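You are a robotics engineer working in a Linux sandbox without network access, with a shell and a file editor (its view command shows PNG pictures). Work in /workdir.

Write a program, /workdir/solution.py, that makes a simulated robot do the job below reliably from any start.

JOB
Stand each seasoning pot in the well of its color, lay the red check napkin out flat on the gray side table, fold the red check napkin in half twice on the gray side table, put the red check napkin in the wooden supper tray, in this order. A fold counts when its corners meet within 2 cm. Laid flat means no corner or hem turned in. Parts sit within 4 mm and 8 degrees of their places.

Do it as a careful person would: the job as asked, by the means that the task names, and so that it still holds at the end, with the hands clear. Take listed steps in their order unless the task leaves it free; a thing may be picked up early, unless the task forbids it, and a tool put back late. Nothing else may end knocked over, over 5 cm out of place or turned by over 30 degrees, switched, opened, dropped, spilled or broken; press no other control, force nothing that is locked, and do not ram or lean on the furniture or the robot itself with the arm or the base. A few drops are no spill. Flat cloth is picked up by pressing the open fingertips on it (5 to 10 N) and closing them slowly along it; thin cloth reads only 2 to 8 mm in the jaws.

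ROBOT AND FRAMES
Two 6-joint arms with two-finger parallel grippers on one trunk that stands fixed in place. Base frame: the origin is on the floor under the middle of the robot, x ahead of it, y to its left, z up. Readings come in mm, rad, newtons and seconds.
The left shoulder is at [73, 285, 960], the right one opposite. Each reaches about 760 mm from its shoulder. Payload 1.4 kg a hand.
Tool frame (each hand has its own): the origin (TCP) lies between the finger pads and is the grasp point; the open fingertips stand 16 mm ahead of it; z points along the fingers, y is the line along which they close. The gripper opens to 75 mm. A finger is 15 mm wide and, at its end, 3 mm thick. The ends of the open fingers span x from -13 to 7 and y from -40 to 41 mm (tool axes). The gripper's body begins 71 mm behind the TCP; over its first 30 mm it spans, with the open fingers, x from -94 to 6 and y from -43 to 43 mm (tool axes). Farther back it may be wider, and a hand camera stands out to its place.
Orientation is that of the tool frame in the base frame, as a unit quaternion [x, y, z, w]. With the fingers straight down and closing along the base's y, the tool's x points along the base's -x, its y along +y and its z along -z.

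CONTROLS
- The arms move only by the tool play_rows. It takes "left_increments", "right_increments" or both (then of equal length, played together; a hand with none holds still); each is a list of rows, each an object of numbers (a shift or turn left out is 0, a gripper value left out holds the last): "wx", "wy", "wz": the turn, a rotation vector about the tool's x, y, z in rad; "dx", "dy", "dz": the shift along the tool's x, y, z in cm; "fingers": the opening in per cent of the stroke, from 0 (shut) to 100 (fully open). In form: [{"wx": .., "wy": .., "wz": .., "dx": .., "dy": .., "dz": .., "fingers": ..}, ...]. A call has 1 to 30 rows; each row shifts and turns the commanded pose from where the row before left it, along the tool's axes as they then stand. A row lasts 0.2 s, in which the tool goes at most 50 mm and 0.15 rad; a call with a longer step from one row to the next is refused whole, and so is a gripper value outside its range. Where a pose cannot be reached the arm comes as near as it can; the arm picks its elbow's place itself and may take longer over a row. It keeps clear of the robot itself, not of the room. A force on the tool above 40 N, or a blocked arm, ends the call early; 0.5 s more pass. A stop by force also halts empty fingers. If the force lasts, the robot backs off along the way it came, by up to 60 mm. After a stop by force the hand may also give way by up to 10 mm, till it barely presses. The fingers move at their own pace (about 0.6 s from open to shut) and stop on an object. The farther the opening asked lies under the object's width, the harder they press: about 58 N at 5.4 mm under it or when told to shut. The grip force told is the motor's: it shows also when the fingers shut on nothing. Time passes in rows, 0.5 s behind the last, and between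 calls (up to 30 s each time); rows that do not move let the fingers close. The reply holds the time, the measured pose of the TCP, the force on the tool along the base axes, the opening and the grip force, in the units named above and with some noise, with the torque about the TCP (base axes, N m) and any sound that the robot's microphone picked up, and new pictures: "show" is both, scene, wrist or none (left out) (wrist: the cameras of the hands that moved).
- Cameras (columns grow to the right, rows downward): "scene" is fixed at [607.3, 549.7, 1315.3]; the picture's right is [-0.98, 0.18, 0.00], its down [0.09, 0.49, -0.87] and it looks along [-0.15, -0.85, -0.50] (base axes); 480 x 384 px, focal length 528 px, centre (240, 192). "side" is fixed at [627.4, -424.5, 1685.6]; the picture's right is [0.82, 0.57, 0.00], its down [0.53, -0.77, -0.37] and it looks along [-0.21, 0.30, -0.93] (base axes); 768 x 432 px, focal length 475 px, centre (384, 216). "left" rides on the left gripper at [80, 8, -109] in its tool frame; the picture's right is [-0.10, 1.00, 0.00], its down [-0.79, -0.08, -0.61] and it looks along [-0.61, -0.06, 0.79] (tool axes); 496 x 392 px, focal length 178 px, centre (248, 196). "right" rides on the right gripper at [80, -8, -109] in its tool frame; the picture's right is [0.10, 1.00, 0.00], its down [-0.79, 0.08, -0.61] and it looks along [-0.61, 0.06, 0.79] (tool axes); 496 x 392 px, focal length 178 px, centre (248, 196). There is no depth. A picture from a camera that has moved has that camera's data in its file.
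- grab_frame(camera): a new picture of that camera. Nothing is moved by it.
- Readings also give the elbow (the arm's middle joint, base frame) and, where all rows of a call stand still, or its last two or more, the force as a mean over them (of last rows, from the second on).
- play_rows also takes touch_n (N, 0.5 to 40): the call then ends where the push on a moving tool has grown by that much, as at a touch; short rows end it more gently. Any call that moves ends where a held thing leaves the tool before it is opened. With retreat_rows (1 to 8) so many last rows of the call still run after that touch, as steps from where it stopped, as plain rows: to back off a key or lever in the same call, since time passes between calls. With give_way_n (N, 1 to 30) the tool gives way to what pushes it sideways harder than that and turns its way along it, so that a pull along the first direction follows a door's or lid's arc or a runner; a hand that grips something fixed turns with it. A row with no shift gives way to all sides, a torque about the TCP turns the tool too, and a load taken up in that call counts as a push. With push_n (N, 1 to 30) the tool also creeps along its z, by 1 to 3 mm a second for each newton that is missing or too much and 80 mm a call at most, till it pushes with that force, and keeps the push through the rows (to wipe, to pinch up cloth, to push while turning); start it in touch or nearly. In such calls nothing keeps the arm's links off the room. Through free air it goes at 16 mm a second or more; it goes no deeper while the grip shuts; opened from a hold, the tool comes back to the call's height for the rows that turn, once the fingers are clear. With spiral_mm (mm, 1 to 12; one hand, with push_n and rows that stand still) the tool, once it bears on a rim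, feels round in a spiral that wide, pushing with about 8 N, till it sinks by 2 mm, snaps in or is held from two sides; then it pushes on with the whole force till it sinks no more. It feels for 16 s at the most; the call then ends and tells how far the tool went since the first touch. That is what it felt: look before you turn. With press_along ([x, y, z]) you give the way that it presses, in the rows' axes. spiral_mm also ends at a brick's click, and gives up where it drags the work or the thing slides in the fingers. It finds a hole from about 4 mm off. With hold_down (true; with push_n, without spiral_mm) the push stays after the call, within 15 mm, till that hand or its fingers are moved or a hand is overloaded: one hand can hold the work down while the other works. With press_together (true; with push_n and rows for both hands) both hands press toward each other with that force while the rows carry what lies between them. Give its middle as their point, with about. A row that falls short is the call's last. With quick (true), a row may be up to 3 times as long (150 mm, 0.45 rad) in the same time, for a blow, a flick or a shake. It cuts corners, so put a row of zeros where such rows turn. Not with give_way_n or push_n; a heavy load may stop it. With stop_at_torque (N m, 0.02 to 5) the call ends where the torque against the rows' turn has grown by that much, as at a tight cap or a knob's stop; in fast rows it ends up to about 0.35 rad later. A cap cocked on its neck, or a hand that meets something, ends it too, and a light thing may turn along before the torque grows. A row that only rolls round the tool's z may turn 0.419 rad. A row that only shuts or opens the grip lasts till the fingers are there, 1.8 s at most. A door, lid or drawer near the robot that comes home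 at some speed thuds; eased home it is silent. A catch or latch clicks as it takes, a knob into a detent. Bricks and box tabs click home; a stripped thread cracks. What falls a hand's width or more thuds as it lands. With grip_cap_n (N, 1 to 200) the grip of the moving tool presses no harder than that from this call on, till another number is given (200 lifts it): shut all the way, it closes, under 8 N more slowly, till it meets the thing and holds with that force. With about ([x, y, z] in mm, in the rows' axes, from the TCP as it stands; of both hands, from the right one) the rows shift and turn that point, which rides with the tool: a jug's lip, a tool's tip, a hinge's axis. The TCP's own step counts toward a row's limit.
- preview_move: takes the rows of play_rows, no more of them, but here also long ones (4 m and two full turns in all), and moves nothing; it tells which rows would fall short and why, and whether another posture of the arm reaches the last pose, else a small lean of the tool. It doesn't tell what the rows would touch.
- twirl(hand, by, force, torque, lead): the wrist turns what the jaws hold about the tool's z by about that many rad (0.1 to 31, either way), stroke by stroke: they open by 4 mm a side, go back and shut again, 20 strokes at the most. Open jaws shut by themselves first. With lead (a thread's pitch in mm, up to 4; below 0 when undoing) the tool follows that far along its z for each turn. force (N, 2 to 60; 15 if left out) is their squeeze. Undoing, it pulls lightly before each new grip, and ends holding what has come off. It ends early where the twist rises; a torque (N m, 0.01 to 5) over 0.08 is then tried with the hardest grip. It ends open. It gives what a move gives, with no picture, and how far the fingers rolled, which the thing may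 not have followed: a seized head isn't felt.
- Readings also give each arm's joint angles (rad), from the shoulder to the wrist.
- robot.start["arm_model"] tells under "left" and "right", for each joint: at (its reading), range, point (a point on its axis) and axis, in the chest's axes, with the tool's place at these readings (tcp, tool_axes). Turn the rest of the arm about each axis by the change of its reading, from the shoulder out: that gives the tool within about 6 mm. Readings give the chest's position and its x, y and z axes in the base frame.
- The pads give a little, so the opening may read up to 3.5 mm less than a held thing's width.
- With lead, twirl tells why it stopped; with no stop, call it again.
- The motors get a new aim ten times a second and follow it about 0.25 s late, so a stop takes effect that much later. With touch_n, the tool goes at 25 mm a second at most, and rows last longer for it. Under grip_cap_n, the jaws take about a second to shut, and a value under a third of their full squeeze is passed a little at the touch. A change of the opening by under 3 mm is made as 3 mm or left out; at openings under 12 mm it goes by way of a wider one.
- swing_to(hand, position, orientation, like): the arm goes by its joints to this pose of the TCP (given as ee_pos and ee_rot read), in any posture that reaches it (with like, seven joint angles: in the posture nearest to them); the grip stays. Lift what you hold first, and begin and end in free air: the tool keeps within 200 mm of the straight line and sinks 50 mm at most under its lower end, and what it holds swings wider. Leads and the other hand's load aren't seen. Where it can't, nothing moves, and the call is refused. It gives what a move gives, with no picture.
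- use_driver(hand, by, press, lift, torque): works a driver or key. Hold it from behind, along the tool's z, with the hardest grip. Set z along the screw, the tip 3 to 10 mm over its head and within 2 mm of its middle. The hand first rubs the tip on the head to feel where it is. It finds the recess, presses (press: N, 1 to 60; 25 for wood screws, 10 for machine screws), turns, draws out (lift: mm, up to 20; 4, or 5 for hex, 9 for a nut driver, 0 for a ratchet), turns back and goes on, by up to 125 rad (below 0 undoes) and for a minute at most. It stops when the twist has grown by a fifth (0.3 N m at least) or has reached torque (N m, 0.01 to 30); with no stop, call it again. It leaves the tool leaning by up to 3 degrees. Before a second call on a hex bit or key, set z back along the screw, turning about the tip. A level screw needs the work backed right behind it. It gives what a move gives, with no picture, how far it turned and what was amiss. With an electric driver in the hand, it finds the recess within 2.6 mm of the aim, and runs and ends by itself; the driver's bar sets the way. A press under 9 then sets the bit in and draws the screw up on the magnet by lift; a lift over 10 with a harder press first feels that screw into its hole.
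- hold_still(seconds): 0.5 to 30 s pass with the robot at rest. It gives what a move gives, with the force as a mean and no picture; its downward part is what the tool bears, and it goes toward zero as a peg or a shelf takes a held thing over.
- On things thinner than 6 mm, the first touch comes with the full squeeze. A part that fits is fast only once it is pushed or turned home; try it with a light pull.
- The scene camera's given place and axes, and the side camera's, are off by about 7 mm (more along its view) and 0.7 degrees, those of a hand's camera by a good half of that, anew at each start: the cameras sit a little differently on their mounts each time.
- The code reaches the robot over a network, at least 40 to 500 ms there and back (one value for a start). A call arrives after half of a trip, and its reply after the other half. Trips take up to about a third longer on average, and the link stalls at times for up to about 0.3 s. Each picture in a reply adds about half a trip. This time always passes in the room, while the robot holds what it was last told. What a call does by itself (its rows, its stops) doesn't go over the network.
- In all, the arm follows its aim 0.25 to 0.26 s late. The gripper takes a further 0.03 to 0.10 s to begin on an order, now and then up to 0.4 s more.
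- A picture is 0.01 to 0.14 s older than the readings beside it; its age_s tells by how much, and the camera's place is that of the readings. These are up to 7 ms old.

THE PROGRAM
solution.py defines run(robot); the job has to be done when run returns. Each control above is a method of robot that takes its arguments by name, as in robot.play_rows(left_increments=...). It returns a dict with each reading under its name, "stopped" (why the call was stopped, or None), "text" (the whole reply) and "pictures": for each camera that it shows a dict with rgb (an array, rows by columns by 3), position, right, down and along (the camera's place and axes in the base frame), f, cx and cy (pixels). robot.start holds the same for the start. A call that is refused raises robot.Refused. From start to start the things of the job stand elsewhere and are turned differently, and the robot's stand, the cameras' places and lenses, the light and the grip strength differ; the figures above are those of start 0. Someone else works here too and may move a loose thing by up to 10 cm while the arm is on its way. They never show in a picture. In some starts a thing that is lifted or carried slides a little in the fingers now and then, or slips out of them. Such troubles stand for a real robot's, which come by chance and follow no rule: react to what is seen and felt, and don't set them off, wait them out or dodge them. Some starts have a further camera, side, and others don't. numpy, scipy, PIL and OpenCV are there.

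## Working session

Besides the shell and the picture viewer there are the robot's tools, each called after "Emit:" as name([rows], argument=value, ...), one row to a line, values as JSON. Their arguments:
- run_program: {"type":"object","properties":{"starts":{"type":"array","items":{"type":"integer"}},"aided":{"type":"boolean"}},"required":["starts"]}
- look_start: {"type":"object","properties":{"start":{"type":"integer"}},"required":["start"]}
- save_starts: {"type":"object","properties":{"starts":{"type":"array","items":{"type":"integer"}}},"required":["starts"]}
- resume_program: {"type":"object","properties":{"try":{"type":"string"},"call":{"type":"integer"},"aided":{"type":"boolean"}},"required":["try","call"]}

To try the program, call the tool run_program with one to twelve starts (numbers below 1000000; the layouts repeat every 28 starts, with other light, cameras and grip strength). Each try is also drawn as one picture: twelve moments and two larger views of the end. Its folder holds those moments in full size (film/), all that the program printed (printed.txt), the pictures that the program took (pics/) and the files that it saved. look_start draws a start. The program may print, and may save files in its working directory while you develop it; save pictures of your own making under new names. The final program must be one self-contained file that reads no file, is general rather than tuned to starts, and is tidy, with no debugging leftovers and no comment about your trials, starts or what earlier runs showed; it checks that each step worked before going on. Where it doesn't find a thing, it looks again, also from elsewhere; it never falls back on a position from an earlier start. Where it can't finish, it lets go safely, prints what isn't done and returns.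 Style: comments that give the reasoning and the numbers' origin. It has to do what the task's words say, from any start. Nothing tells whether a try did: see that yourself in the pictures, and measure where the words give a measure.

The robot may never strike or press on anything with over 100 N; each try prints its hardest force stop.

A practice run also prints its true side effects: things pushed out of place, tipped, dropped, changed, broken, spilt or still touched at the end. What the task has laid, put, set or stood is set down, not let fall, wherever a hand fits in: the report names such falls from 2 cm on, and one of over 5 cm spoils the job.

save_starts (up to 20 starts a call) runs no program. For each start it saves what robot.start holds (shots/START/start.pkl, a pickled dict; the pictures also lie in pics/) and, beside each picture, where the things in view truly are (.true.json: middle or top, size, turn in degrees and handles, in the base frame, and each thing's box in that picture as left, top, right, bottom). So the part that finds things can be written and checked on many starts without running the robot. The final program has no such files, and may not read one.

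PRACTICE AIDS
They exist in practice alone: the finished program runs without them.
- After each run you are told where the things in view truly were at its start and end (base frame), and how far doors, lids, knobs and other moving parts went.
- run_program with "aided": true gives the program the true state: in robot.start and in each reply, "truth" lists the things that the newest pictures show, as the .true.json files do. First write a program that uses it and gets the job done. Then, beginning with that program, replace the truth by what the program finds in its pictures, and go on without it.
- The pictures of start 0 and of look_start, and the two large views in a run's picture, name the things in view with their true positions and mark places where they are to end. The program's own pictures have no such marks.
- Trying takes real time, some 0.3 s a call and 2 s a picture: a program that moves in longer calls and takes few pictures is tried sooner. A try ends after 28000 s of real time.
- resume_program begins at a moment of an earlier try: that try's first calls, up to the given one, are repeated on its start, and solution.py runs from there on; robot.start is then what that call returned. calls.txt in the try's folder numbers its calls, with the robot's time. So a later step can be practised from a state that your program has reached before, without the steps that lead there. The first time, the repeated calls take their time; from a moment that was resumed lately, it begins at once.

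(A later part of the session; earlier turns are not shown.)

Emit:
run_program(starts=[100,101,102,103,104,105,106,107,108,109,110,111], aided=true)

```text
start 100: the program ran to its end; ended at 842 s after 456 calls; force stops 0; side effects: none; picture: runs/076_start100/film.png
truly, at the start (base frame, mm): white seasoning pot middle [383.0, -109.0, 768.0], turned -37.0 degrees; black seasoning pot middle [422.0, -188.0, 768.0], turned -86.0 degrees; red seasoning pot middle [392.0, -364.0, 768.0], turned 177.0 degrees; green seasoning pot middle [448.0, -104.0, 768.0], turned 101.0 degrees; red check napkin middle [566.0, -22.0, 763.0], its own corners [[518.0, -10.0, 741.0], [530.0, -112.0, 741.0], [640.0, -59.0, 743.0], [567.0, 106.0, 741.0]], 24% lying open; gray side table top [535.0, 65.0, 740.0], turned -90.0 degrees; wooden supper tray top [607.0, -380.0, 745.0], turned -90.0 degrees; piston ring middle [470.0, 170.0, 744.0], turned -90.0 degrees; hand wheel middle [397.0, 285.0, 747.0], turned -90.0 degrees; roll of ground lamb middle [560.0, 167.0, 777.0], turned -90.0 degrees; piston middle [475.0, 255.0, 757.0], turned -90.0 degrees; wooden supper tray middle [580.0, -380.0, 752.0], turned -90.0 degrees; small ceramic coaster middle [560.0, 167.0, 743.0], turned 0.0 degrees; stuffer barrel middle [560.0, 249.0, 782.0], turned -90.0 degrees; stuffing nozzle middle [400.0, 382.0, 750.0], turned 0.0 degrees
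truly, at the end (base frame, mm): white seasoning pot middle [470.0, -299.0, 774.0], turned -36.0 degrees; black seasoning pot middle [470.0, -352.0, 774.0], turned 5.0 degrees; red seasoning pot middle [469.0, -407.0, 774.0], turned 162.0 degrees; green seasoning pot middle [470.0, -461.0, 774.0], turned 100.0 degrees; red check napkin middle [468.0, -70.0, 745.0], its own corners [[623.0, -182.0, 749.0], [511.0, 17.0, 741.0], [329.0, -26.0, 741.0], [356.0, -194.0, 741.0]], 72% lying open; gray side table top [535.0, 65.0, 740.0], turned -90.0 degrees; wooden supper tray top [607.0, -380.0, 745.0], turned -90.0 degrees; hand wheel middle [397.0, 285.0, 747.0], turned -90.0 degrees; stuffing nozzle middle [400.0, 382.0, 750.0], turned 0.0 degrees; spindle holder middle [405.0, 490.0, 755.0], turned -90.0 degrees; piston middle [475.0, 255.0, 757.0], turned -90.0 degrees; piston ring middle [470.0, 170.0, 744.0], turned -90.0 degrees; stuffer base middle [523.0, 385.0, 820.0], turned -90.0 degrees; stuffer barrel middle [560.0, 249.0, 782.0], turned -90.0 degrees; wooden supper tray middle [580.0, -380.0, 752.0], turned -90.0 degrees; roll of ground lamb middle [560.0, 167.0, 777.0], turned -90.0 degrees
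0.24 heap-1 0.36 hem+1 0.81 wide-1 0.63 hem+1 0.73 wide-1 0.75 hem+1 miss 0.72

start 101: the program ran to its end; ended at 919 s after 463 calls; force stops 0; side effects: none; picture: runs/076_start101/film.png
truly, at the start (base frame, mm): white seasoning pot middle [335.0, -164.0, 768.0], turned 78.0 degrees; black seasoning pot middle [528.0, -96.0, 768.0], turned 51.0 degrees; red seasoning pot middle [334.0, -434.0, 768.0], turned -141.0 degrees; green seasoning pot middle [418.0, -123.0, 768.0], turned 46.0 degrees; red check napkin middle [478.0, -26.0, 761.0], its own corners [[426.0, -61.0, 744.0], [496.0, -100.0, 741.0], [535.0, -21.0, 771.0], [420.0, 79.0, 741.0]], 18% lying open; gray side table top [485.0, 115.0, 740.0], turned -90.0 degrees; wooden supper tray top [557.0, -330.0, 745.0], turned -90.0 degrees; piston ring middle [420.0, 220.0, 744.0], turned -90.0 degrees; wooden supper tray middle [530.0, -330.0, 752.0], turned -90.0 degrees; roll of ground lamb middle [510.0, 217.0, 777.0], turned -90.0 degrees; hand wheel middle [347.0, 335.0, 747.0], turned -90.0 degrees; piston middle [425.0, 305.0, 757.0], turned -90.0 degrees; small ceramic coaster middle [510.0, 217.0, 743.0], turned 0.0 degrees; stuffer barrel middle [510.0, 299.0, 782.0], turned -90.0 degrees
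truly, at the end (base frame, mm): white seasoning pot middle [419.0, -249.0, 774.0], turned 79.0 degrees; black seasoning pot middle [418.0, -303.0, 774.0], turned 66.0 degrees; red seasoning pot middle [419.0, -356.0, 774.0], turned -111.0 degrees; green seasoning pot middle [418.0, -410.0, 774.0], turned 46.0 degrees; red check napkin middle [485.0, -18.0, 746.0], its own corners [[422.0, -191.0, 741.0], [314.0, 80.0, 742.0], [498.0, 66.0, 746.0], [578.0, -121.0, 745.0]], 66% lying open; gray side table top [485.0, 115.0, 740.0], turned -90.0 degrees; wooden supper tray top [557.0, -330.0, 745.0], turned -90.0 degrees; stuffing nozzle middle [350.0, 432.0, 750.0], turned 0.0 degrees; piston middle [425.0, 305.0, 757.0], turned -90.0 degrees; spindle middle [355.0, 540.0, 784.0], turned 0.0 degrees; piston ring middle [420.0, 220.0, 744.0], turned -90.0 degrees; spindle holder middle [355.0, 540.0, 755.0], turned -90.0 degrees; stuffer barrel middle [510.0, 299.0, 782.0], turned -90.0 degrees; stuffer base middle [473.0, 435.0, 820.0], turned -90.0 degrees; wooden supper tray middle [530.0, -330.0, 752.0], turned -90.0 degrees; roll of ground lamb middle [510.0, 217.0, 777.0], turned -90.0 degrees
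0.18 heap-1 0.53 hem+1 0.69 wide+1 0.94 wide+1 0.97 wide+1 0.63 hem+1 0.66

start 102: the program ran to its end; ended at 662 s after 441 calls; force stops 0; side effects: none; picture: runs/076_start102/film.png
truly, at the start (base frame, mm): white seasoning pot middle [348.0, -507.0, 768.0], turned -96.0 degrees; black seasoning pot middle [358.0, -254.0, 768.0], turned -35.0 degrees; red seasoning pot middle [342.0, -582.0, 768.0], turned -14.0 degrees; green seasoning pot middle [327.0, -426.0, 768.0], turned -168.0 degrees; red check napkin middle [509.0, -211.0, 761.0], its own corners [[448.0, -223.0, 748.0], [510.0, -294.0, 741.0], [561.0, -254.0, 777.0], [471.0, -83.0, 741.0]], 18% lying open; gray side table top [485.0, -35.0, 740.0], turned -90.0 degrees; wooden supper tray top [557.0, -480.0, 745.0], turned -90.0 degrees; piston ring middle [420.0, 70.0, 744.0], turned -90.0 degrees; hand wheel middle [347.0, 185.0, 747.0], turned -90.0 degrees; roll of ground lamb middle [510.0, 67.0, 777.0], turned -90.0 degrees; piston middle [425.0, 155.0, 757.0], turned -90.0 degrees; wooden supper tray middle [530.0, -480.0, 752.0], turned -90.0 degrees; small ceramic coaster middle [510.0, 67.0, 743.0], turned 0.0 degrees; stuffer barrel middle [510.0, 149.0, 782.0], turned -90.0 degrees; stuffing nozzle middle [350.0, 282.0, 750.0], turned 0.0 degrees; stuffer base middle [473.0, 285.0, 820.0], turned -90.0 degrees
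truly, at the end (base frame, mm): white seasoning pot middle [420.0, -398.0, 774.0], turned -81.0 degrees; black seasoning pot middle [418.0, -453.0, 774.0], turned -35.0 degrees; red seasoning pot middle [419.0, -506.0, 774.0], turned 1.0 degrees; green seasoning pot middle [420.0, -560.0, 774.0], turned -168.0 degrees; red check napkin middle [433.0, -149.0, 744.0], its own corners [[499.0, -82.0, 741.0], [290.0, -3.0, 741.0], [298.0, -290.0, 741.0], [586.0, -279.0, 741.0]], 85% lying open; gray side table top [485.0, -35.0, 740.0], turned -90.0 degrees; wooden supper tray top [557.0, -480.0, 745.0], turned -90.0 degrees; spindle middle [355.0, 390.0, 784.0], turned 0.0 degrees; stuffing nozzle middle [350.0, 282.0, 750.0], turned 0.0 degrees; spindle holder middle [355.0, 390.0, 755.0], turned -90.0 degrees; brass nut middle [333.0, 457.0, 747.0], turned 0.0 degrees; hand wheel middle [347.0, 185.0, 747.0], turned -90.0 degrees; post sleeve middle [390.0, 470.0, 752.0], turned -90.0 degrees; brass nut middle [333.0, 515.0, 747.0], turned 0.0 degrees; stuffer base middle [473.0, 285.0, 820.0], turned -90.0 degrees; piston middle [425.0, 155.0, 757.0], turned -90.0 degrees
0.18 heap-1 0.39 heap-1 0.42 hem+1 miss 0.41 hem+1 0.56 wide-1 0.7 hem+1 0.85

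start 103: the program ran to its end; ended at 901 s after 449 calls; force stops 0; side effects: none; picture: runs/076_start103/film.png
truly, at the start (base frame, mm): white seasoning pot middle [330.0, -445.0, 768.0], turned -16.0 degrees; black seasoning pot middle [366.0, -147.0, 768.0], turned 43.0 degrees; red seasoning pot middle [310.0, -524.0, 768.0], turned -38.0 degrees; green seasoning pot middle [407.0, -272.0, 768.0], turned 20.0 degrees; red check napkin middle [503.0, -137.0, 760.0], its own corners [[454.0, -158.0, 741.0], [520.0, -212.0, 741.0], [573.0, -158.0, 756.0], [486.0, -7.0, 741.0]], 20% lying open; gray side table top [485.0, 15.0, 740.0], turned -90.0 degrees; wooden supper tray top [557.0, -430.0, 745.0], turned -90.0 degrees; piston ring middle [420.0, 120.0, 744.0], turned -90.0 degrees; roll of ground lamb middle [510.0, 117.0, 777.0], turned -90.0 degrees; hand wheel middle [347.0, 235.0, 747.0], turned -90.0 degrees; piston middle [425.0, 205.0, 757.0], turned -90.0 degrees; small ceramic coaster middle [510.0, 117.0, 743.0], turned 0.0 degrees; stuffer barrel middle [510.0, 199.0, 782.0], turned -90.0 degrees; wooden supper tray middle [530.0, -430.0, 752.0], turned -90.0 degrees; stuffing nozzle middle [350.0, 332.0, 750.0], turned 0.0 degrees
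truly, at the end (base frame, mm): white seasoning pot middle [419.0, -349.0, 774.0], turned 29.0 degrees; black seasoning pot middle [420.0, -403.0, 774.0], turned 43.0 degrees; red seasoning pot middle [419.0, -456.0, 774.0], turned -8.0 degrees; green seasoning pot middle [420.0, -510.0, 774.0], turned 20.0 degrees; red check napkin middle [444.0, -134.0, 742.0], its own corners [[301.0, 18.0, 741.0], [585.0, 7.0, 746.0], [585.0, -253.0, 741.0], [303.0, -267.0, 741.0]], 92% lying open; gray side table top [485.0, 15.0, 740.0], turned -90.0 degrees; wooden supper tray top [557.0, -430.0, 745.0], turned -90.0 degrees; stuffing nozzle middle [350.0, 332.0, 750.0], turned 0.0 degrees; spindle middle [355.0, 440.0, 784.0], turned 0.0 degrees; hand wheel middle [347.0, 235.0, 747.0], turned -90.0 degrees; spindle holder middle [355.0, 440.0, 755.0], turned -90.0 degrees; brass nut middle [333.0, 507.0, 747.0], turned 0.0 degrees; piston middle [425.0, 205.0, 757.0], turned -90.0 degrees; stuffer base middle [473.0, 335.0, 820.0], turned -90.0 degrees; piston ring middle [420.0, 120.0, 744.0], turned -90.0 degrees; stuffer barrel middle [510.0, 199.0, 782.0], turned -90.0 degrees
0.2 heap-1 0.39 hem+1 0.48 wide-1 0.94 wide+1 0.92 wide+1 0.91 wide+1 0.92

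start 104: the program ran to its end; ended at 776 s after 443 calls; force stops 0; side effects: none; picture: runs/076_start104/film.png
truly, at the start (base frame, mm): white seasoning pot middle [345.0, -383.0, 768.0], turned -35.0 degrees; black seasoning pot middle [334.0, -261.0, 768.0], turned 86.0 degrees; red seasoning pot middle [322.0, -493.0, 768.0], turned -101.0 degrees; green seasoning pot middle [498.0, -214.0, 768.0], turned 179.0 degrees; red check napkin middle [474.0, -35.0, 758.0], its own corners [[436.0, -28.0, 741.0], [456.0, -106.0, 742.0], [519.0, -99.0, 741.0], [502.0, 94.0, 741.0]], 21% lying open; gray side table top [485.0, 65.0, 740.0], turned -90.0 degrees; wooden supper tray top [557.0, -380.0, 745.0], turned -90.0 degrees; wooden supper tray middle [530.0, -380.0, 752.0], turned -90.0 degrees; piston ring middle [420.0, 170.0, 744.0], turned -90.0 degrees; roll of ground lamb middle [510.0, 167.0, 777.0], turned -90.0 degrees; hand wheel middle [347.0, 285.0, 747.0], turned -90.0 degrees; piston middle [425.0, 255.0, 757.0], turned -90.0 degrees; small ceramic coaster middle [510.0, 167.0, 743.0], turned 0.0 degrees; stuffer barrel middle [510.0, 249.0, 782.0], turned -90.0 degrees; stuffing nozzle middle [350.0, 382.0, 750.0], turned 0.0 degrees
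truly, at the end (base frame, mm): white seasoning pot middle [419.0, -299.0, 774.0], turned -65.0 degrees; black seasoning pot middle [420.0, -352.0, 774.0], turned 85.0 degrees; red seasoning pot middle [419.0, -406.0, 774.0], turned -72.0 degrees; green seasoning pot middle [420.0, -460.0, 774.0], turned 179.0 degrees; red check napkin middle [530.0, -69.0, 750.0], its own corners [[496.0, -63.0, 741.0], [594.0, 30.0, 761.0], [587.0, -220.0, 743.0], [362.0, -83.0, 741.0]], 45% lying open; gray side table top [485.0, 65.0, 740.0], turned -90.0 degrees; wooden supper tray top [557.0, -380.0, 745.0], turned -90.0 degrees; hand wheel middle [347.0, 285.0, 747.0], turned -90.0 degrees; stuffing nozzle middle [350.0, 382.0, 750.0], turned 0.0 degrees; spindle middle [355.0, 490.0, 784.0], turned 0.0 degrees; spindle holder middle [355.0, 490.0, 755.0], turned -90.0 degrees; piston middle [425.0, 255.0, 757.0], turned -90.0 degrees; piston ring middle [420.0, 170.0, 744.0], turned -90.0 degrees; stuffer base middle [473.0, 385.0, 820.0], turned -90.0 degrees; brass nut middle [333.0, 557.0, 747.0], turned 0.0 degrees; stuffer barrel middle [510.0, 249.0, 782.0], turned -90.0 degrees
0.21 wide-1 0.46 wide+1 0.89 wide+1 miss 0.88 wide+1 miss 0.89 wide-1 0.68 wide+1 0.45

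start 105: the program ran to its end; ended at 801 s after 459 calls; force stops 0; side effects: none; picture: runs/076_start105/film.png
truly, at the start (base frame, mm): white seasoning pot middle [310.0, -398.0, 768.0], turned 167.0 degrees; black seasoning pot middle [315.0, -247.0, 768.0], turned 75.0 degrees; red seasoning pot middle [323.0, -488.0, 768.0], turned -74.0 degrees; green seasoning pot middle [383.0, -172.0, 768.0], turned 114.0 degrees; red check napkin middle [468.0, -109.0, 757.0], its own corners [[429.0, -104.0, 741.0], [456.0, -177.0, 741.0], [533.0, -158.0, 742.0], [522.0, 25.0, 741.0]], 24% lying open; gray side table top [485.0, 15.0, 740.0], turned -90.0 degrees; wooden supper tray top [557.0, -430.0, 745.0], turned -90.0 degrees; piston ring middle [420.0, 120.0, 744.0], turned -90.0 degrees; roll of ground lamb middle [510.0, 117.0, 777.0], turned -90.0 degrees; hand wheel middle [347.0, 235.0, 747.0], turned -90.0 degrees; piston middle [425.0, 205.0, 757.0], turned -90.0 degrees; small ceramic coaster middle [510.0, 117.0, 743.0], turned 0.0 degrees; wooden supper tray middle [530.0, -430.0, 752.0], turned -90.0 degrees; stuffer barrel middle [510.0, 199.0, 782.0], turned -90.0 degrees; stuffing nozzle middle [350.0, 332.0, 750.0], turned 0.0 degrees
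truly, at the end (base frame, mm): white seasoning pot middle [418.0, -349.0, 774.0], turned 153.0 degrees; black seasoning pot middle [418.0, -402.0, 774.0], turned 75.0 degrees; red seasoning pot middle [419.0, -456.0, 774.0], turned -164.0 degrees; green seasoning pot middle [419.0, -510.0, 774.0], turned 113.0 degrees; red check napkin middle [534.0, -182.0, 749.0], its own corners [[545.0, -287.0, 741.0], [533.0, -118.0, 772.0], [453.0, -152.0, 744.0], [395.0, -261.0, 741.0]], 44% lying open; gray side table top [485.0, 15.0, 740.0], turned -90.0 degrees; wooden supper tray top [557.0, -430.0, 745.0], turned -90.0 degrees; stuffing nozzle middle [350.0, 332.0, 750.0], turned 0.0 degrees; spindle middle [355.0, 440.0, 784.0], turned 0.0 degrees; hand wheel middle [347.0, 235.0, 747.0], turned -90.0 degrees; spindle holder middle [355.0, 440.0, 755.0], turned -90.0 degrees; brass nut middle [333.0, 507.0, 747.0], turned 0.0 degrees; piston middle [425.0, 205.0, 757.0], turned -90.0 degrees; stuffer base middle [473.0, 335.0, 820.0], turned -90.0 degrees; post sleeve middle [390.0, 520.0, 752.0], turned -90.0 degrees; brass nut middle [333.0, 565.0, 747.0], turned 0.0 degrees
0.24 heap-1 0.38 wide+1 0.67 wide-1 0.69 hem+1 0.74 hem+1 0.73 wide+1 0.44

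start 106: the program ran to its end; ended at 614 s after 354 calls; force stops 0; side effects: none; picture: runs/076_start106/film.png
truly, at the start (base frame, mm): white seasoning pot middle [310.0, -396.0, 768.0], turned -88.0 degrees; black seasoning pot middle [435.0, -218.0, 768.0], turned 5.0 degrees; red seasoning pot middle [319.0, -493.0, 768.0], turned -64.0 degrees; green seasoning pot middle [348.0, -304.0, 768.0], turned -79.0 degrees; red check napkin middle [509.0, -88.0, 759.0], its own corners [[459.0, -92.0, 741.0], [493.0, -165.0, 741.0], [566.0, -139.0, 741.0], [538.0, 53.0, 741.0]], 24% lying open; gray side table top [485.0, 65.0, 740.0], turned -90.0 degrees; wooden supper tray top [557.0, -380.0, 745.0], turned -90.0 degrees; wooden supper tray middle [530.0, -380.0, 752.0], turned -90.0 degrees; piston ring middle [420.0, 170.0, 744.0], turned -90.0 degrees; roll of ground lamb middle [510.0, 167.0, 777.0], turned -90.0 degrees; small ceramic coaster middle [510.0, 167.0, 743.0], turned 0.0 degrees; hand wheel middle [347.0, 285.0, 747.0], turned -90.0 degrees; piston middle [425.0, 255.0, 757.0], turned -90.0 degrees; stuffer barrel middle [510.0, 249.0, 782.0], turned -90.0 degrees; stuffing nozzle middle [350.0, 382.0, 750.0], turned 0.0 degrees
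truly, at the end (base frame, mm): white seasoning pot middle [420.0, -299.0, 774.0], turned -43.0 degrees; black seasoning pot middle [420.0, -352.0, 774.0], turned 5.0 degrees; red seasoning pot middle [418.0, -407.0, 774.0], turned -34.0 degrees; green seasoning pot middle [419.0, -460.0, 774.0], turned -63.0 degrees; red check napkin middle [402.0, -71.0, 743.0], its own corners [[329.0, 78.0, 741.0], [326.0, -205.0, 746.0], [334.0, -209.0, 741.0], [343.0, 73.0, 741.0]], 50% lying open; gray side table top [485.0, 65.0, 740.0], turned -90.0 degrees; wooden supper tray top [557.0, -380.0, 745.0], turned -90.0 degrees; hand wheel middle [347.0, 285.0, 747.0], turned -90.0 degrees; piston middle [425.0, 255.0, 757.0], turned -90.0 degrees; piston ring middle [420.0, 170.0, 744.0], turned -90.0 degrees; stuffer base middle [473.0, 385.0, 820.0], turned -90.0 degrees; brass nut middle [333.0, 557.0, 747.0], turned 0.0 degrees; stuffer barrel middle [510.0, 249.0, 782.0], turned -90.0 degrees; wooden supper tray middle [530.0, -380.0, 752.0], turned -90.0 degrees; post sleeve middle [390.0, 570.0, 752.0], turned -90.0 degrees; roll of ground lamb middle [510.0, 167.0, 777.0], turned -90.0 degrees
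0.24 heap-1 0.3 hem+1 0.62 wide+1 0.96 True [10, 15]

start 107: the program ran to its end; ended at 826 s after 497 calls; force stops 0; side effects: none; picture: runs/076_start107/film.png
truly, at the start (base frame, mm): white seasoning pot middle [347.0, -409.0, 768.0], turned -23.0 degrees; black seasoning pot middle [411.0, -123.0, 768.0], turned -8.0 degrees; red seasoning pot middle [346.0, -208.0, 768.0], turned 118.0 degrees; green seasoning pot middle [311.0, -274.0, 768.0], turned -51.0 degrees; red check napkin middle [560.0, 12.0, 757.0], its own corners [[490.0, 22.0, 741.0], [504.0, -73.0, 741.0], [638.0, -16.0, 744.0], [568.0, 128.0, 741.0]], 25% lying open; gray side table top [485.0, 115.0, 740.0], turned -90.0 degrees; wooden supper tray top [557.0, -330.0, 745.0], turned -90.0 degrees; wooden supper tray middle [530.0, -330.0, 752.0], turned -90.0 degrees; piston ring middle [420.0, 220.0, 744.0], turned -90.0 degrees; roll of ground lamb middle [510.0, 217.0, 777.0], turned -90.0 degrees; small ceramic coaster middle [510.0, 217.0, 743.0], turned 0.0 degrees; hand wheel middle [347.0, 335.0, 747.0], turned -90.0 degrees; piston middle [425.0, 305.0, 757.0], turned -90.0 degrees; stuffer barrel middle [510.0, 299.0, 782.0], turned -90.0 degrees
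truly, at the end (base frame, mm): white seasoning pot middle [420.0, -249.0, 774.0], turned -38.0 degrees; black seasoning pot middle [418.0, -302.0, 774.0], turned -8.0 degrees; red seasoning pot middle [418.0, -356.0, 774.0], turned 178.0 degrees; green seasoning pot middle [418.0, -410.0, 774.0], turned -51.0 degrees; red check napkin middle [392.0, -20.0, 742.0], its own corners [[457.0, 124.0, 741.0], [458.0, 122.0, 754.0], [463.0, -163.0, 748.0], [458.0, -164.0, 742.0]], 50% lying open; gray side table top [485.0, 115.0, 740.0], turned -90.0 degrees; wooden supper tray top [557.0, -330.0, 745.0], turned -90.0 degrees; hand wheel middle [347.0, 335.0, 747.0], turned -90.0 degrees; piston middle [425.0, 305.0, 757.0], turned -90.0 degrees; piston ring middle [420.0, 220.0, 744.0], turned -90.0 degrees; stuffer barrel middle [510.0, 299.0, 782.0], turned -90.0 degrees; stuffer base middle [473.0, 435.0, 820.0], turned -90.0 degrees; wooden supper tray middle [530.0, -330.0, 752.0], turned -90.0 degrees; roll of ground lamb middle [510.0, 217.0, 777.0], turned -90.0 degrees; small ceramic coaster middle [510.0, 217.0, 743.0], turned 0.0 degrees; leaflet middle [629.0, 435.0, 887.0], turned -90.0 degrees
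0.25 heap-1 0.51 wide+1 0.83 hem-1 0.73 hem+1 0.85 wide+1 0.96 wide+1 0.97 True [8, 13]

start 108: the program ran to its end; ended at 522 s after 328 calls; force stops 0; side effects: none; picture: runs/076_start108/film.png
truly, at the start (base frame, mm): white seasoning pot middle [388.0, -359.0, 768.0], turned -174.0 degrees; black seasoning pot middle [417.0, -159.0, 768.0], turned 23.0 degrees; red seasoning pot middle [397.0, -442.0, 768.0], turned -106.0 degrees; green seasoning pot middle [351.0, -240.0, 768.0], turned 18.0 degrees; red check napkin middle [528.0, 26.0, 759.0], its own corners [[471.0, 19.0, 745.0], [530.0, -49.0, 741.0], [580.0, -23.0, 745.0], [505.0, 168.0, 742.0]], 23% lying open; gray side table top [535.0, 115.0, 740.0], turned -90.0 degrees; wooden supper tray top [607.0, -330.0, 745.0], turned -90.0 degrees; wooden supper tray middle [580.0, -330.0, 752.0], turned -90.0 degrees; piston ring middle [470.0, 220.0, 744.0], turned -90.0 degrees; hand wheel middle [397.0, 335.0, 747.0], turned -90.0 degrees; roll of ground lamb middle [560.0, 217.0, 777.0], turned -90.0 degrees; piston middle [475.0, 305.0, 757.0], turned -90.0 degrees; small ceramic coaster middle [560.0, 217.0, 743.0], turned 0.0 degrees; stuffer barrel middle [560.0, 299.0, 782.0], turned -90.0 degrees; stuffing nozzle middle [400.0, 432.0, 750.0], turned 0.0 degrees
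truly, at the end (base frame, mm): white seasoning pot middle [469.0, -249.0, 774.0], turned 171.0 degrees; black seasoning pot middle [469.0, -302.0, 774.0], turned 23.0 degrees; red seasoning pot middle [470.0, -356.0, 774.0], turned -31.0 degrees; green seasoning pot middle [470.0, -411.0, 774.0], turned 18.0 degrees; red check napkin middle [455.0, -18.0, 743.0], its own corners [[391.0, 125.0, 741.0], [383.0, -153.0, 741.0], [376.0, -157.0, 741.0], [395.0, 131.0, 742.0]], 49% lying open; gray side table top [535.0, 115.0, 740.0], turned -90.0 degrees; wooden supper tray top [607.0, -330.0, 745.0], turned -90.0 degrees; hand wheel middle [397.0, 335.0, 747.0], turned -90.0 degrees; stuffing nozzle middle [400.0, 432.0, 750.0], turned 0.0 degrees; piston middle [475.0, 305.0, 757.0], turned -90.0 degrees; spindle middle [405.0, 540.0, 784.0], turned 0.0 degrees; piston ring middle [470.0, 220.0, 744.0], turned -90.0 degrees; spindle holder middle [405.0, 540.0, 755.0], turned -90.0 degrees; stuffer barrel middle [560.0, 299.0, 782.0], turned -90.0 degrees; stuffer base middle [523.0, 435.0, 820.0], turned -90.0 degrees; brass nut middle [383.0, 607.0, 747.0], turned 0.0 degrees
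0.23 heap-1 0.34 heap-1 0.52 wide+1 0.96 True [7, 8]

start 109: the program ran to its end; ended at 420 s after 281 calls; force stops 0; side effects: none; picture: runs/076_start109/film.png
truly, at the start (base frame, mm): white seasoning pot middle [426.0, -249.0, 768.0], turned 69.0 degrees; black seasoning pot middle [496.0, -282.0, 768.0], turned 70.0 degrees; red seasoning pot middle [380.0, -528.0, 768.0], turned 55.0 degrees; green seasoning pot middle [381.0, -435.0, 768.0], turned 83.0 degrees; red check napkin middle [549.0, -175.0, 759.0], its own corners [[499.0, -199.0, 746.0], [566.0, -252.0, 741.0], [621.0, -195.0, 741.0], [548.0, -50.0, 741.0]], 23% lying open; gray side table top [535.0, -35.0, 740.0], turned -90.0 degrees; wooden supper tray top [607.0, -480.0, 745.0], turned -90.0 degrees; piston ring middle [470.0, 70.0, 744.0], turned -90.0 degrees; hand wheel middle [397.0, 185.0, 747.0], turned -90.0 degrees; wooden supper tray middle [580.0, -480.0, 752.0], turned -90.0 degrees; piston middle [475.0, 155.0, 757.0], turned -90.0 degrees; roll of ground lamb middle [560.0, 67.0, 777.0], turned -90.0 degrees; small ceramic coaster middle [560.0, 67.0, 743.0], turned 0.0 degrees; stuffer barrel middle [560.0, 149.0, 782.0], turned -90.0 degrees; stuffing nozzle middle [400.0, 282.0, 750.0], turned 0.0 degrees; stuffer base middle [523.0, 285.0, 820.0], turned -90.0 degrees
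truly, at the end (base frame, mm): white seasoning pot middle [469.0, -398.0, 774.0], turned 114.0 degrees; black seasoning pot middle [470.0, -452.0, 774.0], turned 115.0 degrees; red seasoning pot middle [469.0, -506.0, 774.0], turned 55.0 degrees; green seasoning pot middle [469.0, -560.0, 774.0], turned 97.0 degrees; red check napkin middle [516.0, -197.0, 743.0], its own corners [[652.0, -71.0, 744.0], [363.0, -73.0, 741.0], [404.0, -224.0, 741.0], [655.0, -334.0, 741.0]], 79% lying open; gray side table top [535.0, -35.0, 740.0], turned -90.0 degrees; wooden supper tray top [607.0, -480.0, 745.0], turned -90.0 degrees; roll of ground lamb middle [560.0, 67.0, 777.0], turned -90.0 degrees; small ceramic coaster middle [560.0, 67.0, 743.0], turned 0.0 degrees; piston ring middle [470.0, 70.0, 744.0], turned -90.0 degrees; stuffer barrel middle [560.0, 149.0, 782.0], turned -90.0 degrees; piston middle [475.0, 155.0, 757.0], turned -90.0 degrees; hand wheel middle [397.0, 185.0, 747.0], turned -90.0 degrees; stuffer base middle [523.0, 285.0, 820.0], turned -90.0 degrees; leaflet middle [679.0, 285.0, 887.0], turned -90.0 degrees; stuffing nozzle middle [400.0, 282.0, 750.0], turned 0.0 degrees
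0.23 heap-1 0.38 hem+1 0.83 wide+1 the left hand has no way to [ 215.  320. 1000.]

start 110: the program ran to its end; ended at 685 s after 427 calls; force stops 0; side effects: none; picture: runs/076_start110/film.png
truly, at the start (base frame, mm): white seasoning pot middle [411.0, -325.0, 768.0], turned -154.0 degrees; black seasoning pot middle [349.0, -401.0, 768.0], turned 99.0 degrees; red seasoning pot middle [347.0, -525.0, 768.0], turned -21.0 degrees; green seasoning pot middle [333.0, -311.0, 768.0], turned 12.0 degrees; red check napkin middle [545.0, -208.0, 762.0], its own corners [[503.0, -203.0, 741.0], [511.0, -285.0, 741.0], [595.0, -263.0, 742.0], [589.0, -87.0, 741.0]], 23% lying open; gray side table top [485.0, -35.0, 740.0], turned -90.0 degrees; wooden supper tray top [557.0, -480.0, 745.0], turned -90.0 degrees; piston ring middle [420.0, 70.0, 744.0], turned -90.0 degrees; hand wheel middle [347.0, 185.0, 747.0], turned -90.0 degrees; roll of ground lamb middle [510.0, 67.0, 777.0], turned -90.0 degrees; piston middle [425.0, 155.0, 757.0], turned -90.0 degrees; small ceramic coaster middle [510.0, 67.0, 743.0], turned 0.0 degrees; stuffer barrel middle [510.0, 149.0, 782.0], turned -90.0 degrees; wooden supper tray middle [530.0, -480.0, 752.0], turned -90.0 degrees; stuffing nozzle middle [350.0, 282.0, 750.0], turned 0.0 degrees; stuffer base middle [473.0, 285.0, 820.0], turned -90.0 degrees
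truly, at the end (base frame, mm): white seasoning pot middle [420.0, -399.0, 774.0], turned -154.0 degrees; black seasoning pot middle [419.0, -454.0, 774.0], turned 10.0 degrees; red seasoning pot middle [418.0, -506.0, 774.0], turned -21.0 degrees; green seasoning pot middle [419.0, -560.0, 774.0], turned 26.0 degrees; red check napkin middle [394.0, -177.0, 744.0], its own corners [[281.0, -124.0, 761.0], [515.0, -29.0, 741.0], [539.0, -311.0, 744.0], [304.0, -290.0, 741.0]], 78% lying open; gray side table top [485.0, -35.0, 740.0], turned -90.0 degrees; wooden supper tray top [557.0, -480.0, 745.0], turned -90.0 degrees; spindle middle [355.0, 390.0, 784.0], turned 0.0 degrees; stuffing nozzle middle [350.0, 282.0, 750.0], turned 0.0 degrees; spindle holder middle [355.0, 390.0, 755.0], turned -90.0 degrees; hand wheel middle [347.0, 185.0, 747.0], turned -90.0 degrees; stuffer base middle [473.0, 285.0, 820.0], turned -90.0 degrees; piston middle [425.0, 155.0, 757.0], turned -90.0 degrees; crossbar middle [443.0, 460.0, 746.0], turned -90.0 degrees; stuffer barrel middle [510.0, 149.0, 782.0], turned -90.0 degrees; piston ring middle [420.0, 70.0, 744.0], turned -90.0 degrees
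0.23 fetch 0.23 hem-1 0.38 wide+1 0.76 wide-1 0.84 wide+1 0.58 wide-1 0.78

start 111: the program ran to its end; ended at 663 s after 426 calls; force stops 0; side effects: none; picture: runs/076_start111/film.png
truly, at the start (base frame, mm): white seasoning pot middle [384.0, -142.0, 768.0], turned 171.0 degrees; black seasoning pot middle [330.0, -359.0, 768.0], turned 146.0 degrees; red seasoning pot middle [344.0, -500.0, 768.0], turned 44.0 degrees; green seasoning pot middle [335.0, -204.0, 768.0], turned -144.0 degrees; red check napkin middle [523.0, -29.0, 761.0], its own corners [[479.0, -21.0, 743.0], [506.0, -101.0, 741.0], [567.0, -91.0, 757.0], [534.0, 101.0, 744.0]], 20% lying open; gray side table top [485.0, 65.0, 740.0], turned -90.0 degrees; wooden supper tray top [557.0, -380.0, 745.0], turned -90.0 degrees; wooden supper tray middle [530.0, -380.0, 752.0], turned -90.0 degrees; piston ring middle [420.0, 170.0, 744.0], turned -90.0 degrees; roll of ground lamb middle [510.0, 167.0, 777.0], turned -90.0 degrees; small ceramic coaster middle [510.0, 167.0, 743.0], turned 0.0 degrees; piston middle [425.0, 255.0, 757.0], turned -90.0 degrees; hand wheel middle [347.0, 285.0, 747.0], turned -90.0 degrees; stuffer barrel middle [510.0, 249.0, 782.0], turned -90.0 degrees; stuffing nozzle middle [350.0, 382.0, 750.0], turned 0.0 degrees
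truly, at the end (base frame, mm): white seasoning pot middle [420.0, -299.0, 774.0], turned -145.0 degrees; black seasoning pot middle [418.0, -352.0, 774.0], turned 146.0 degrees; red seasoning pot middle [418.0, -406.0, 774.0], turned 118.0 degrees; green seasoning pot middle [420.0, -460.0, 774.0], turned -129.0 degrees; red check napkin middle [544.0, -85.0, 757.0], its own corners [[435.0, -93.0, 756.0], [556.0, -188.0, 744.0], [638.0, -13.0, 746.0], [484.0, -79.0, 754.0]], 28% lying open; gray side table top [485.0, 65.0, 740.0], turned -90.0 degrees; wooden supper tray top [557.0, -380.0, 745.0], turned -90.0 degrees; hand wheel middle [347.0, 285.0, 747.0], turned -90.0 degrees; stuffing nozzle middle [350.0, 382.0, 750.0], turned 0.0 degrees; spindle middle [355.0, 490.0, 784.0], turned 0.0 degrees; spindle holder middle [355.0, 490.0, 755.0], turned -90.0 degrees; piston middle [425.0, 255.0, 757.0], turned -90.0 degrees; piston ring middle [420.0, 170.0, 744.0], turned -90.0 degrees; stuffer base middle [473.0, 385.0, 820.0], turned -90.0 degrees; stuffer barrel middle [510.0, 249.0, 782.0], turned -90.0 degrees; roll of ground lamb middle [510.0, 167.0, 777.0], turned -90.0 degrees
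0.2 heap-1 0.21 heap-1 0.24 hem+1 miss 0.25 heap-1 0.27 heap-1 0.26 hem+1 0.28
```

```bash
cd /workdir && cat dev/seq.py dev/cu.py dev/states.py dev/lat.py; cd dev; python3 states.py 076 100,101,102,103,104,105 0.5 2>&1 | tail -3
```

```text
# seq.py rundir ... : one picture for each NAP line
from lib import *
import re
rows=[]
pat=sys.argv[2] if len(sys.argv)>2 else '.'
for r in sys.argv[1].split(','):
  for d in sorted(glob.glob(f'/workdir/runs/{r}*')):
    row=[]
    for l in open(d+'/log.txt'):
        m=re.match(r'NAP (\S+) view (\d+)',l)
        if not m or not re.search(pat,m.group(1)): continue
        n=int(m.group(2));f=glob.glob(f'{d}/views/{n:03d}_*.pkl')[0];v=load_view(f);N=v.truth['red check napkin'];c=np.array(N['centre'],float)
        if 'scene' in f: im=bgr(v.image*1.2);c=v.project(c).astype(int).clip(0,[479,383]);im=np.pad(im,((100,100),(100,100),(0,0)))[c[1]+10:c[1]+170,c[0]+20:c[0]+180];im=cv2.resize(im,(250,250))
        else:
            vs=[v]+[load_view(g) for k in (1,2) for g in glob.glob(f'{d}/views/{n-k:03d}_right.pkl') if 'tray' not in m.group(1)]
            v=max(vs,key=lambda v:sample(v.free,v.project(c+np.mgrid[-100:101:25,-100:101:25,0:1].reshape(3,-1).T)).mean()*3+steepness(v,c))
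            h=125 if N['lies_open']<.36 else 185
            im=cv2.resize(ortho(v,c[0]-h,c[0]+h,c[1]-h,c[1]+h,h/125),(250,250))
        row.append((im,(d.split('start')[1]+' ' if not row else '')+m.group(1)))
    rows.append(row)
cols=min(max(map(len,rows)),7)
flat=[x for r in rows for x in r+[(np.zeros((250,250,3),np.uint8),'')]*(-len(r)%cols if cols>3 else 0)]
mont([x[0] for x in flat],cols=cols if cols>3 else 6,labels=[x[1] for x in flat])
# cu.py RUNS : all views, hand views cropped round the fingers
from lib import *
ims=[];labels=[];cols=0
for r in sys.argv[1].split(','):
  for d in sorted(glob.glob(f'/workdir/runs/{r}*')):
    fs=sorted(glob.glob(d+'/views/*.pkl'))
    if len(sys.argv)>2: fs=[f for f in fs if re.search(sys.argv[2],f.split('/')[-1])]
    cols=max(cols,len(fs))
    for f in fs:
        v=load_view(f);im=bgr(v.image*1.25)
        if v.name in SIDE:
            c=v.project(v.tool[0]+v.tool[1]@TIP).astype(int);im=np.pad(im,((100,100),(100,100),(0,0)))[c[1]+30:c[1]+170,c[0]+30:c[0]+170]
        else:
            c=v.project(np.array(v.truth['red check napkin']['centre'],float)).astype(int).clip(0,[im.shape[1]-1,im.shape[0]-1]);im=np.pad(im,((100,100),(100,100),(0,0)))[c[1]+30:c[1]+170,c[0]+30:c[0]+170]
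        ims.append(cv2.resize(im,(205,205),interpolation=cv2.INTER_CUBIC));labels.append(f.split('/')[-1][:3])
mont(ims,cols=min(cols,9),labels=labels)
# usage: states.py run[,run] starts [scale] : orthophotos of all NAP-tagged hand views
from lib import *
import re,os
ims=[];lab=[];cols=0;rowsl=[]
pat=sys.argv[4] if len(sys.argv)>4 else '.'
for s in sys.argv[2].split(','):
    d=f'/workdir/runs/{sys.argv[1]}_start{s}';row=[]
    for l in open(d+'/log.txt'):
        m=re.match(r'NAP (\S+) view (\d+)',l)
        if not m or not re.search(pat,m.group(1)): continue
        f=glob.glob(f'{d}/views/{int(m.group(2)):03d}_*.pkl')[0]
        if 'scene' in f or 'side' in f: continue
        n=int(m.group(2));vs=[load_view(g) for k in range(n-(3 if int(sys.argv[1])>41 else 2),n+1) for g in glob.glob(f'{d}/views/{k:03d}_[rl]*.pkl')]
        t=vs[0].d['tray'];res=1/float(sys.argv[3])
        X,Y=np.meshgrid(np.arange(t[0]+170,t[0]-290,-res),np.arange(t[1]+530,t[1]+100,-res),indexing='ij');Q=np.stack([X,Y,0*X+742],-1)
        w=np.array([(sample(v.free,v.project(Q))>.99)*(unit(v.camera[0]-Q)[...,2]+.01)/np.linalg.norm(v.camera[0]-Q,axis=2) for v in vs])
        I=np.array([sample(v.image,v.project(Q)) for v in vs]);im=np.take_along_axis(I,w.argmax(0)[None,...,None],0)[0]
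        im=bgr(im*200/np.percentile(im[...,0],97)).copy()
        nn=vs[-1].truth.get('red check napkin')
        for i,c in enumerate(nn['own_corners'] if nn else []):
            u,v=int((t[1]+530-c[1])/res),int((t[0]+170-c[0]-3)/res);cv2.circle(im,(u,v),2,(0,255,0),-1);cv2.putText(im,str(i),(u+3,v),0,.4,(0,255,0))
        row.append((im,f'{s} {m.group(1)}'))
    rowsl.append(row)
cols=max(map(len,rowsl))
if len(rowsl)==1 or cols<3:
    flat=[x for r in rowsl for x in r];mont([x[0] for x in flat],cols=min(len(flat),int(1700/flat[0][0].shape[1])),labels=[x[1] for x in flat])
else:
    for r in rowsl: r+=[(np.zeros_like(rowsl[0][0][0]),'')]*(cols-len(r))
    mont([x[0] for r in rowsl for x in r],cols=cols,labels=[x[1] for r in rowsl for x in r])
# usage: lat.py run:start:view[:n] ...
from lib import *
def sight_of(spec):
    r,s,n,*k=spec.split(':');n=int(n);k=int(k[0]) if k else (4 if int(r)>41 else 3)
    vs=[load_view(g) for i in range(n-k+1,n+1) for g in glob.glob(f'/workdir/runs/{r}_start{s}/views/{i:03d}_*.pkl') if 'right' in g or 'left' in g]
    t=vs[-1].d['tray'];S=Sight(vs,place(t,[-290,100,0]),place(t,[164,520,0]),742);S.truth=vs[-1].truth.get('red check napkin');S.tray=t;return S
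def draw(S,sc=2,marks=True):
    im=bgr(S.rgb*215/np.percentile(S.rgb[...,0],98))[::-1,::-1];im=cv2.resize(im,None,fx=sc,fy=sc,interpolation=cv2.INTER_CUBIC)
    hi=S.xy[-1,-1]
    def px(p): return int(((hi[1]-p[1])/1.5+.5)*sc),int(((hi[0]-p[0])/1.5+.5)*sc)
    S.px=px
    for i,c in enumerate(S.truth['own_corners'] if S.truth else []): cv2.circle(im,px([c[0]+3,c[1]]),3,(0,255,0),1);cv2.putText(im,str(i),px([c[0]+3,c[1]-5]),0,.4,(0,255,0))
    if marks:
      for n,P in enumerate(patches(S)):
        col=[(255,255,0),(255,0,255),(0,255,255),(255,128,0)][n%4]
        for idx,(p,ax) in P.nodes.items():
            for d in STEPS:
                o=tuple(idx+d)
                if o in P.nodes: cv2.line(im,px(p),px(P.nodes[o][0]),col,1)
        for d,H in zip(STEPS,P.hems):
            for idx in H: p,ax=P.nodes[idx];cv2.circle(im,px(p+CHECK*(d@ax)),2,(255,0,0),-1)
    return im
if __name__=='__main__':
    ims=[]
    for a in sys.argv[1:]:
        S=sight_of(a);im=draw(S,2);x,y=S.px(S.points.mean(0));im=np.pad(im,((220,220),(220,220),(0,0)))[y+50:y+390,x+10:x+430] if S.area<3e4 else cv2.resize(im,(420,454));ims.append(im);print(a,[len(P.nodes) for P in patches(S)],[len(h) for h in patches(S)[0].hems] if patches(S) else '')
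    mont(ims,cols=4,labels=sys.argv[1:])
```

```bash
cd /workdir/dev; python3 states.py 076 100,101,102,103,104,105 0.55 'op|fold' && mv ../v.png ../v1.png; python3 states.py 076 106,107,108,109,110,111 0.55 'op|fold'; mv ../v.png ../v2.png; cd ..; for s in 100 101 102 103; do echo == $s; grep -E "^(OP|TROUBLE|   taut|   STOP|   close|   PREVIEW)" runs/076_start$s/log.txt | sed -n '1,60p' | cut -c1-120 | paste -sd' ' | sed 's/OP /\nOP /g; s/  */ /g' | cut -c1-260; done
```

```text
== 100

OP heap-1 313 [[5.0, 469.0], [-34.0, 293.0]] taut 226 214 2.4 3.1 
OP hem+1 313 [[-59.0, 339.0], [-157.0, 422.0]] close right [-0.5 3.5] 0.02 close left [-8. -2.5] 0.06 taut 151 143 2.2 1.8 
OP wide-1 313 [[-177.0, 218.0], [16.0, 234.0]] close right [0. 4.5] 0.11 close left [-0.7 -2.7] 0.03 PREVIEW left hand would fall short: row 4, 5 (row 4: the arm would meet the other arm; short by 51.0 mm and 0.175 rad PREVIEW left hand would fall short: row 3
OP hem+1 313 [[-53.0, 287.0], [-25.0, 416.0]] close right [-2.5 0. ] 0.01 close left [-10. -0.5] 0.05 taut 139 130 1.8 2.2 
OP wide-1 313 [[-197.0, 224.0], [-13.0, 220.0]] close right [-2.5 6.5] 0.12 close left [-1.3 -3.7] 0.05 PREVIEW left hand would fall short: row 3 (row 3: the arm would meet the other arm; short by 31.0 mm and 0.0 rad; ano taut 184 173 2.0 2.2 
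OP hem+1 313 [[11.0, 234.0], [10.0, 359.0]] close right [-1.5 0.5] 0.03 close left [-10. -2.3] 0.02 PREVIEW left hand would fall short: row 8 (row 8: joint 4 at its end (1 is at the shoulder); short by 22.0 mm and 0.0 PREVIEW left hand would fall short: row 8 
== 101

OP heap-1 313 [[-100.0, 390.0], [-35.0, 241.0]] taut 222 211 2.2 2.9 
OP hem+1 313 [[-108.0, 187.0], [-6.0, 222.0]] close right [ 0.2 -2.2] 0.13 close left [-1.5 -3.5] 0.03 taut 123 107 2.2 2.2 
OP wide+1 313 [[5.0, 398.0], [-186.0, 401.0]] close right [-4.5 9.5] 0.07 close left [-5.2 -5. ] 0.01 PREVIEW left hand would fall short: row 9 (row 9: the arm would meet the other arm; short by 62.0 mm and 0.105 rad; n taut 213 204 1.8 1.9 
OP wide+1 313 [[-128.0, 215.0], [58.0, 257.0]] close right [-1.5 -3.5] 0.02 close left [-12. 13.] 0.41 PREVIEW left hand would fall short: row 5, 7, 8, 9 (row 5: the arm can't take that pose from this posture; short by 8 taut 211 194 2.1 2.2 
OP wide+1 313 [[-178.0, 198.0], [7.0, 191.0]] close right [-0.5 -1.5] 0.02 close left [10.5 13. ] 0.26 PREVIEW left hand would fall short: row 5, 6, 7, 8, 9 (row 5: the arm can't take that pose from this posture; short b taut 185 159 1.8 1.8 
OP hem+1 313 [[-133.0, 296.0], [15.0, 312.0]] close right [-1.8 -8. ] 0.22 close left [-11.1 4.3] 0.56 PREVIEW left hand would fall short: row 8 (row 8: joint 4 at its end (1 is at the shoulder); short by 61.0 mm and 0.1 PREVIEW left hand would fall short: row
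== 102

OP heap-1 313 [[-50.0, 363.0], [-14.0, 210.0]] taut 262 251 2.8 7.8 
OP heap-1 313 [[-173.0, 433.0], [-172.0, 217.0]] taut 250 242 2.8 2.4 
OP hem+1 313 [[-190.0, 183.0], [-76.0, 251.0]] close right [ 6. -6.] 0.09 close left [ 1.3 -1.7] 0.02 PREVIEW left hand would fall short: row 8 (row 8: joint 4 at its end (1 is at the shoulder); short by 27.0 mm and 0.0 PREVIEW left hand would fall short: row 
OP hem+1 313 [[-82.0, 394.0], [-191.0, 448.0]] close right [-1.5 -1.5] 0.01 close left [ 3. -8.5] 0.05 taut 136 120 2.0 1.6 
OP wide-1 313 [[-173.0, 245.0], [14.0, 243.0]] close right [-1.5 -0.5] 0.16 close left [ 1.7 -4.3] 0.09 taut 216 201 2.8 2.0 
OP hem+1 313 [[-39.0, 269.0], [-12.0, 411.0]] close right [-0.3 -1.7] 0.01 close left [ 2. -13.] 0.4 taut 167 156 1.8 2.2
== 103

OP heap-1 313 [[-48.0, 391.0], [-10.0, 232.0]] taut 249 238 2.3 2.0 
OP hem+1 313 [[-174.0, 218.0], [-88.0, 247.0]] close right [ -1.5 -13. ] 0.23 close left [ 2.5 -5.5] 0.14 PREVIEW left hand would fall short: row 8 (row 8: joint 4 at its end (1 is at the shoulder); short by 13.0 mm and 0.0 taut 101 91 2.0 2.6 
OP wide-1 313 [[-5.0, 390.0], [-173.0, 306.0]] close right [-0.7 -3.3] 0.03 close left [ 0.6 -8.2] 0.23 taut 209 194 2.3 1.7 
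OP wide+1 313 [[17.0, 215.0], [16.0, 398.0]] close right [ 1. -2.5] 0.01 close left [ 4.5 -6.5] 0.04 taut 183 175 1.7 2.0 
OP wide+1 313 [[40.0, 223.0], [30.0, 401.0]] close right [ 2.5 -2.5] 0.01 close left [ 4. -8.5] 0.06 taut 181 173 2.3 2.0 
OP wide+1 313 [[41.0, 208.0], [37.0, 385.0]] close right [ 2.5 -1.5] 0.01 close left [ 3.2 -8. ] 0.06 taut 191 176 2.0 1.7
```

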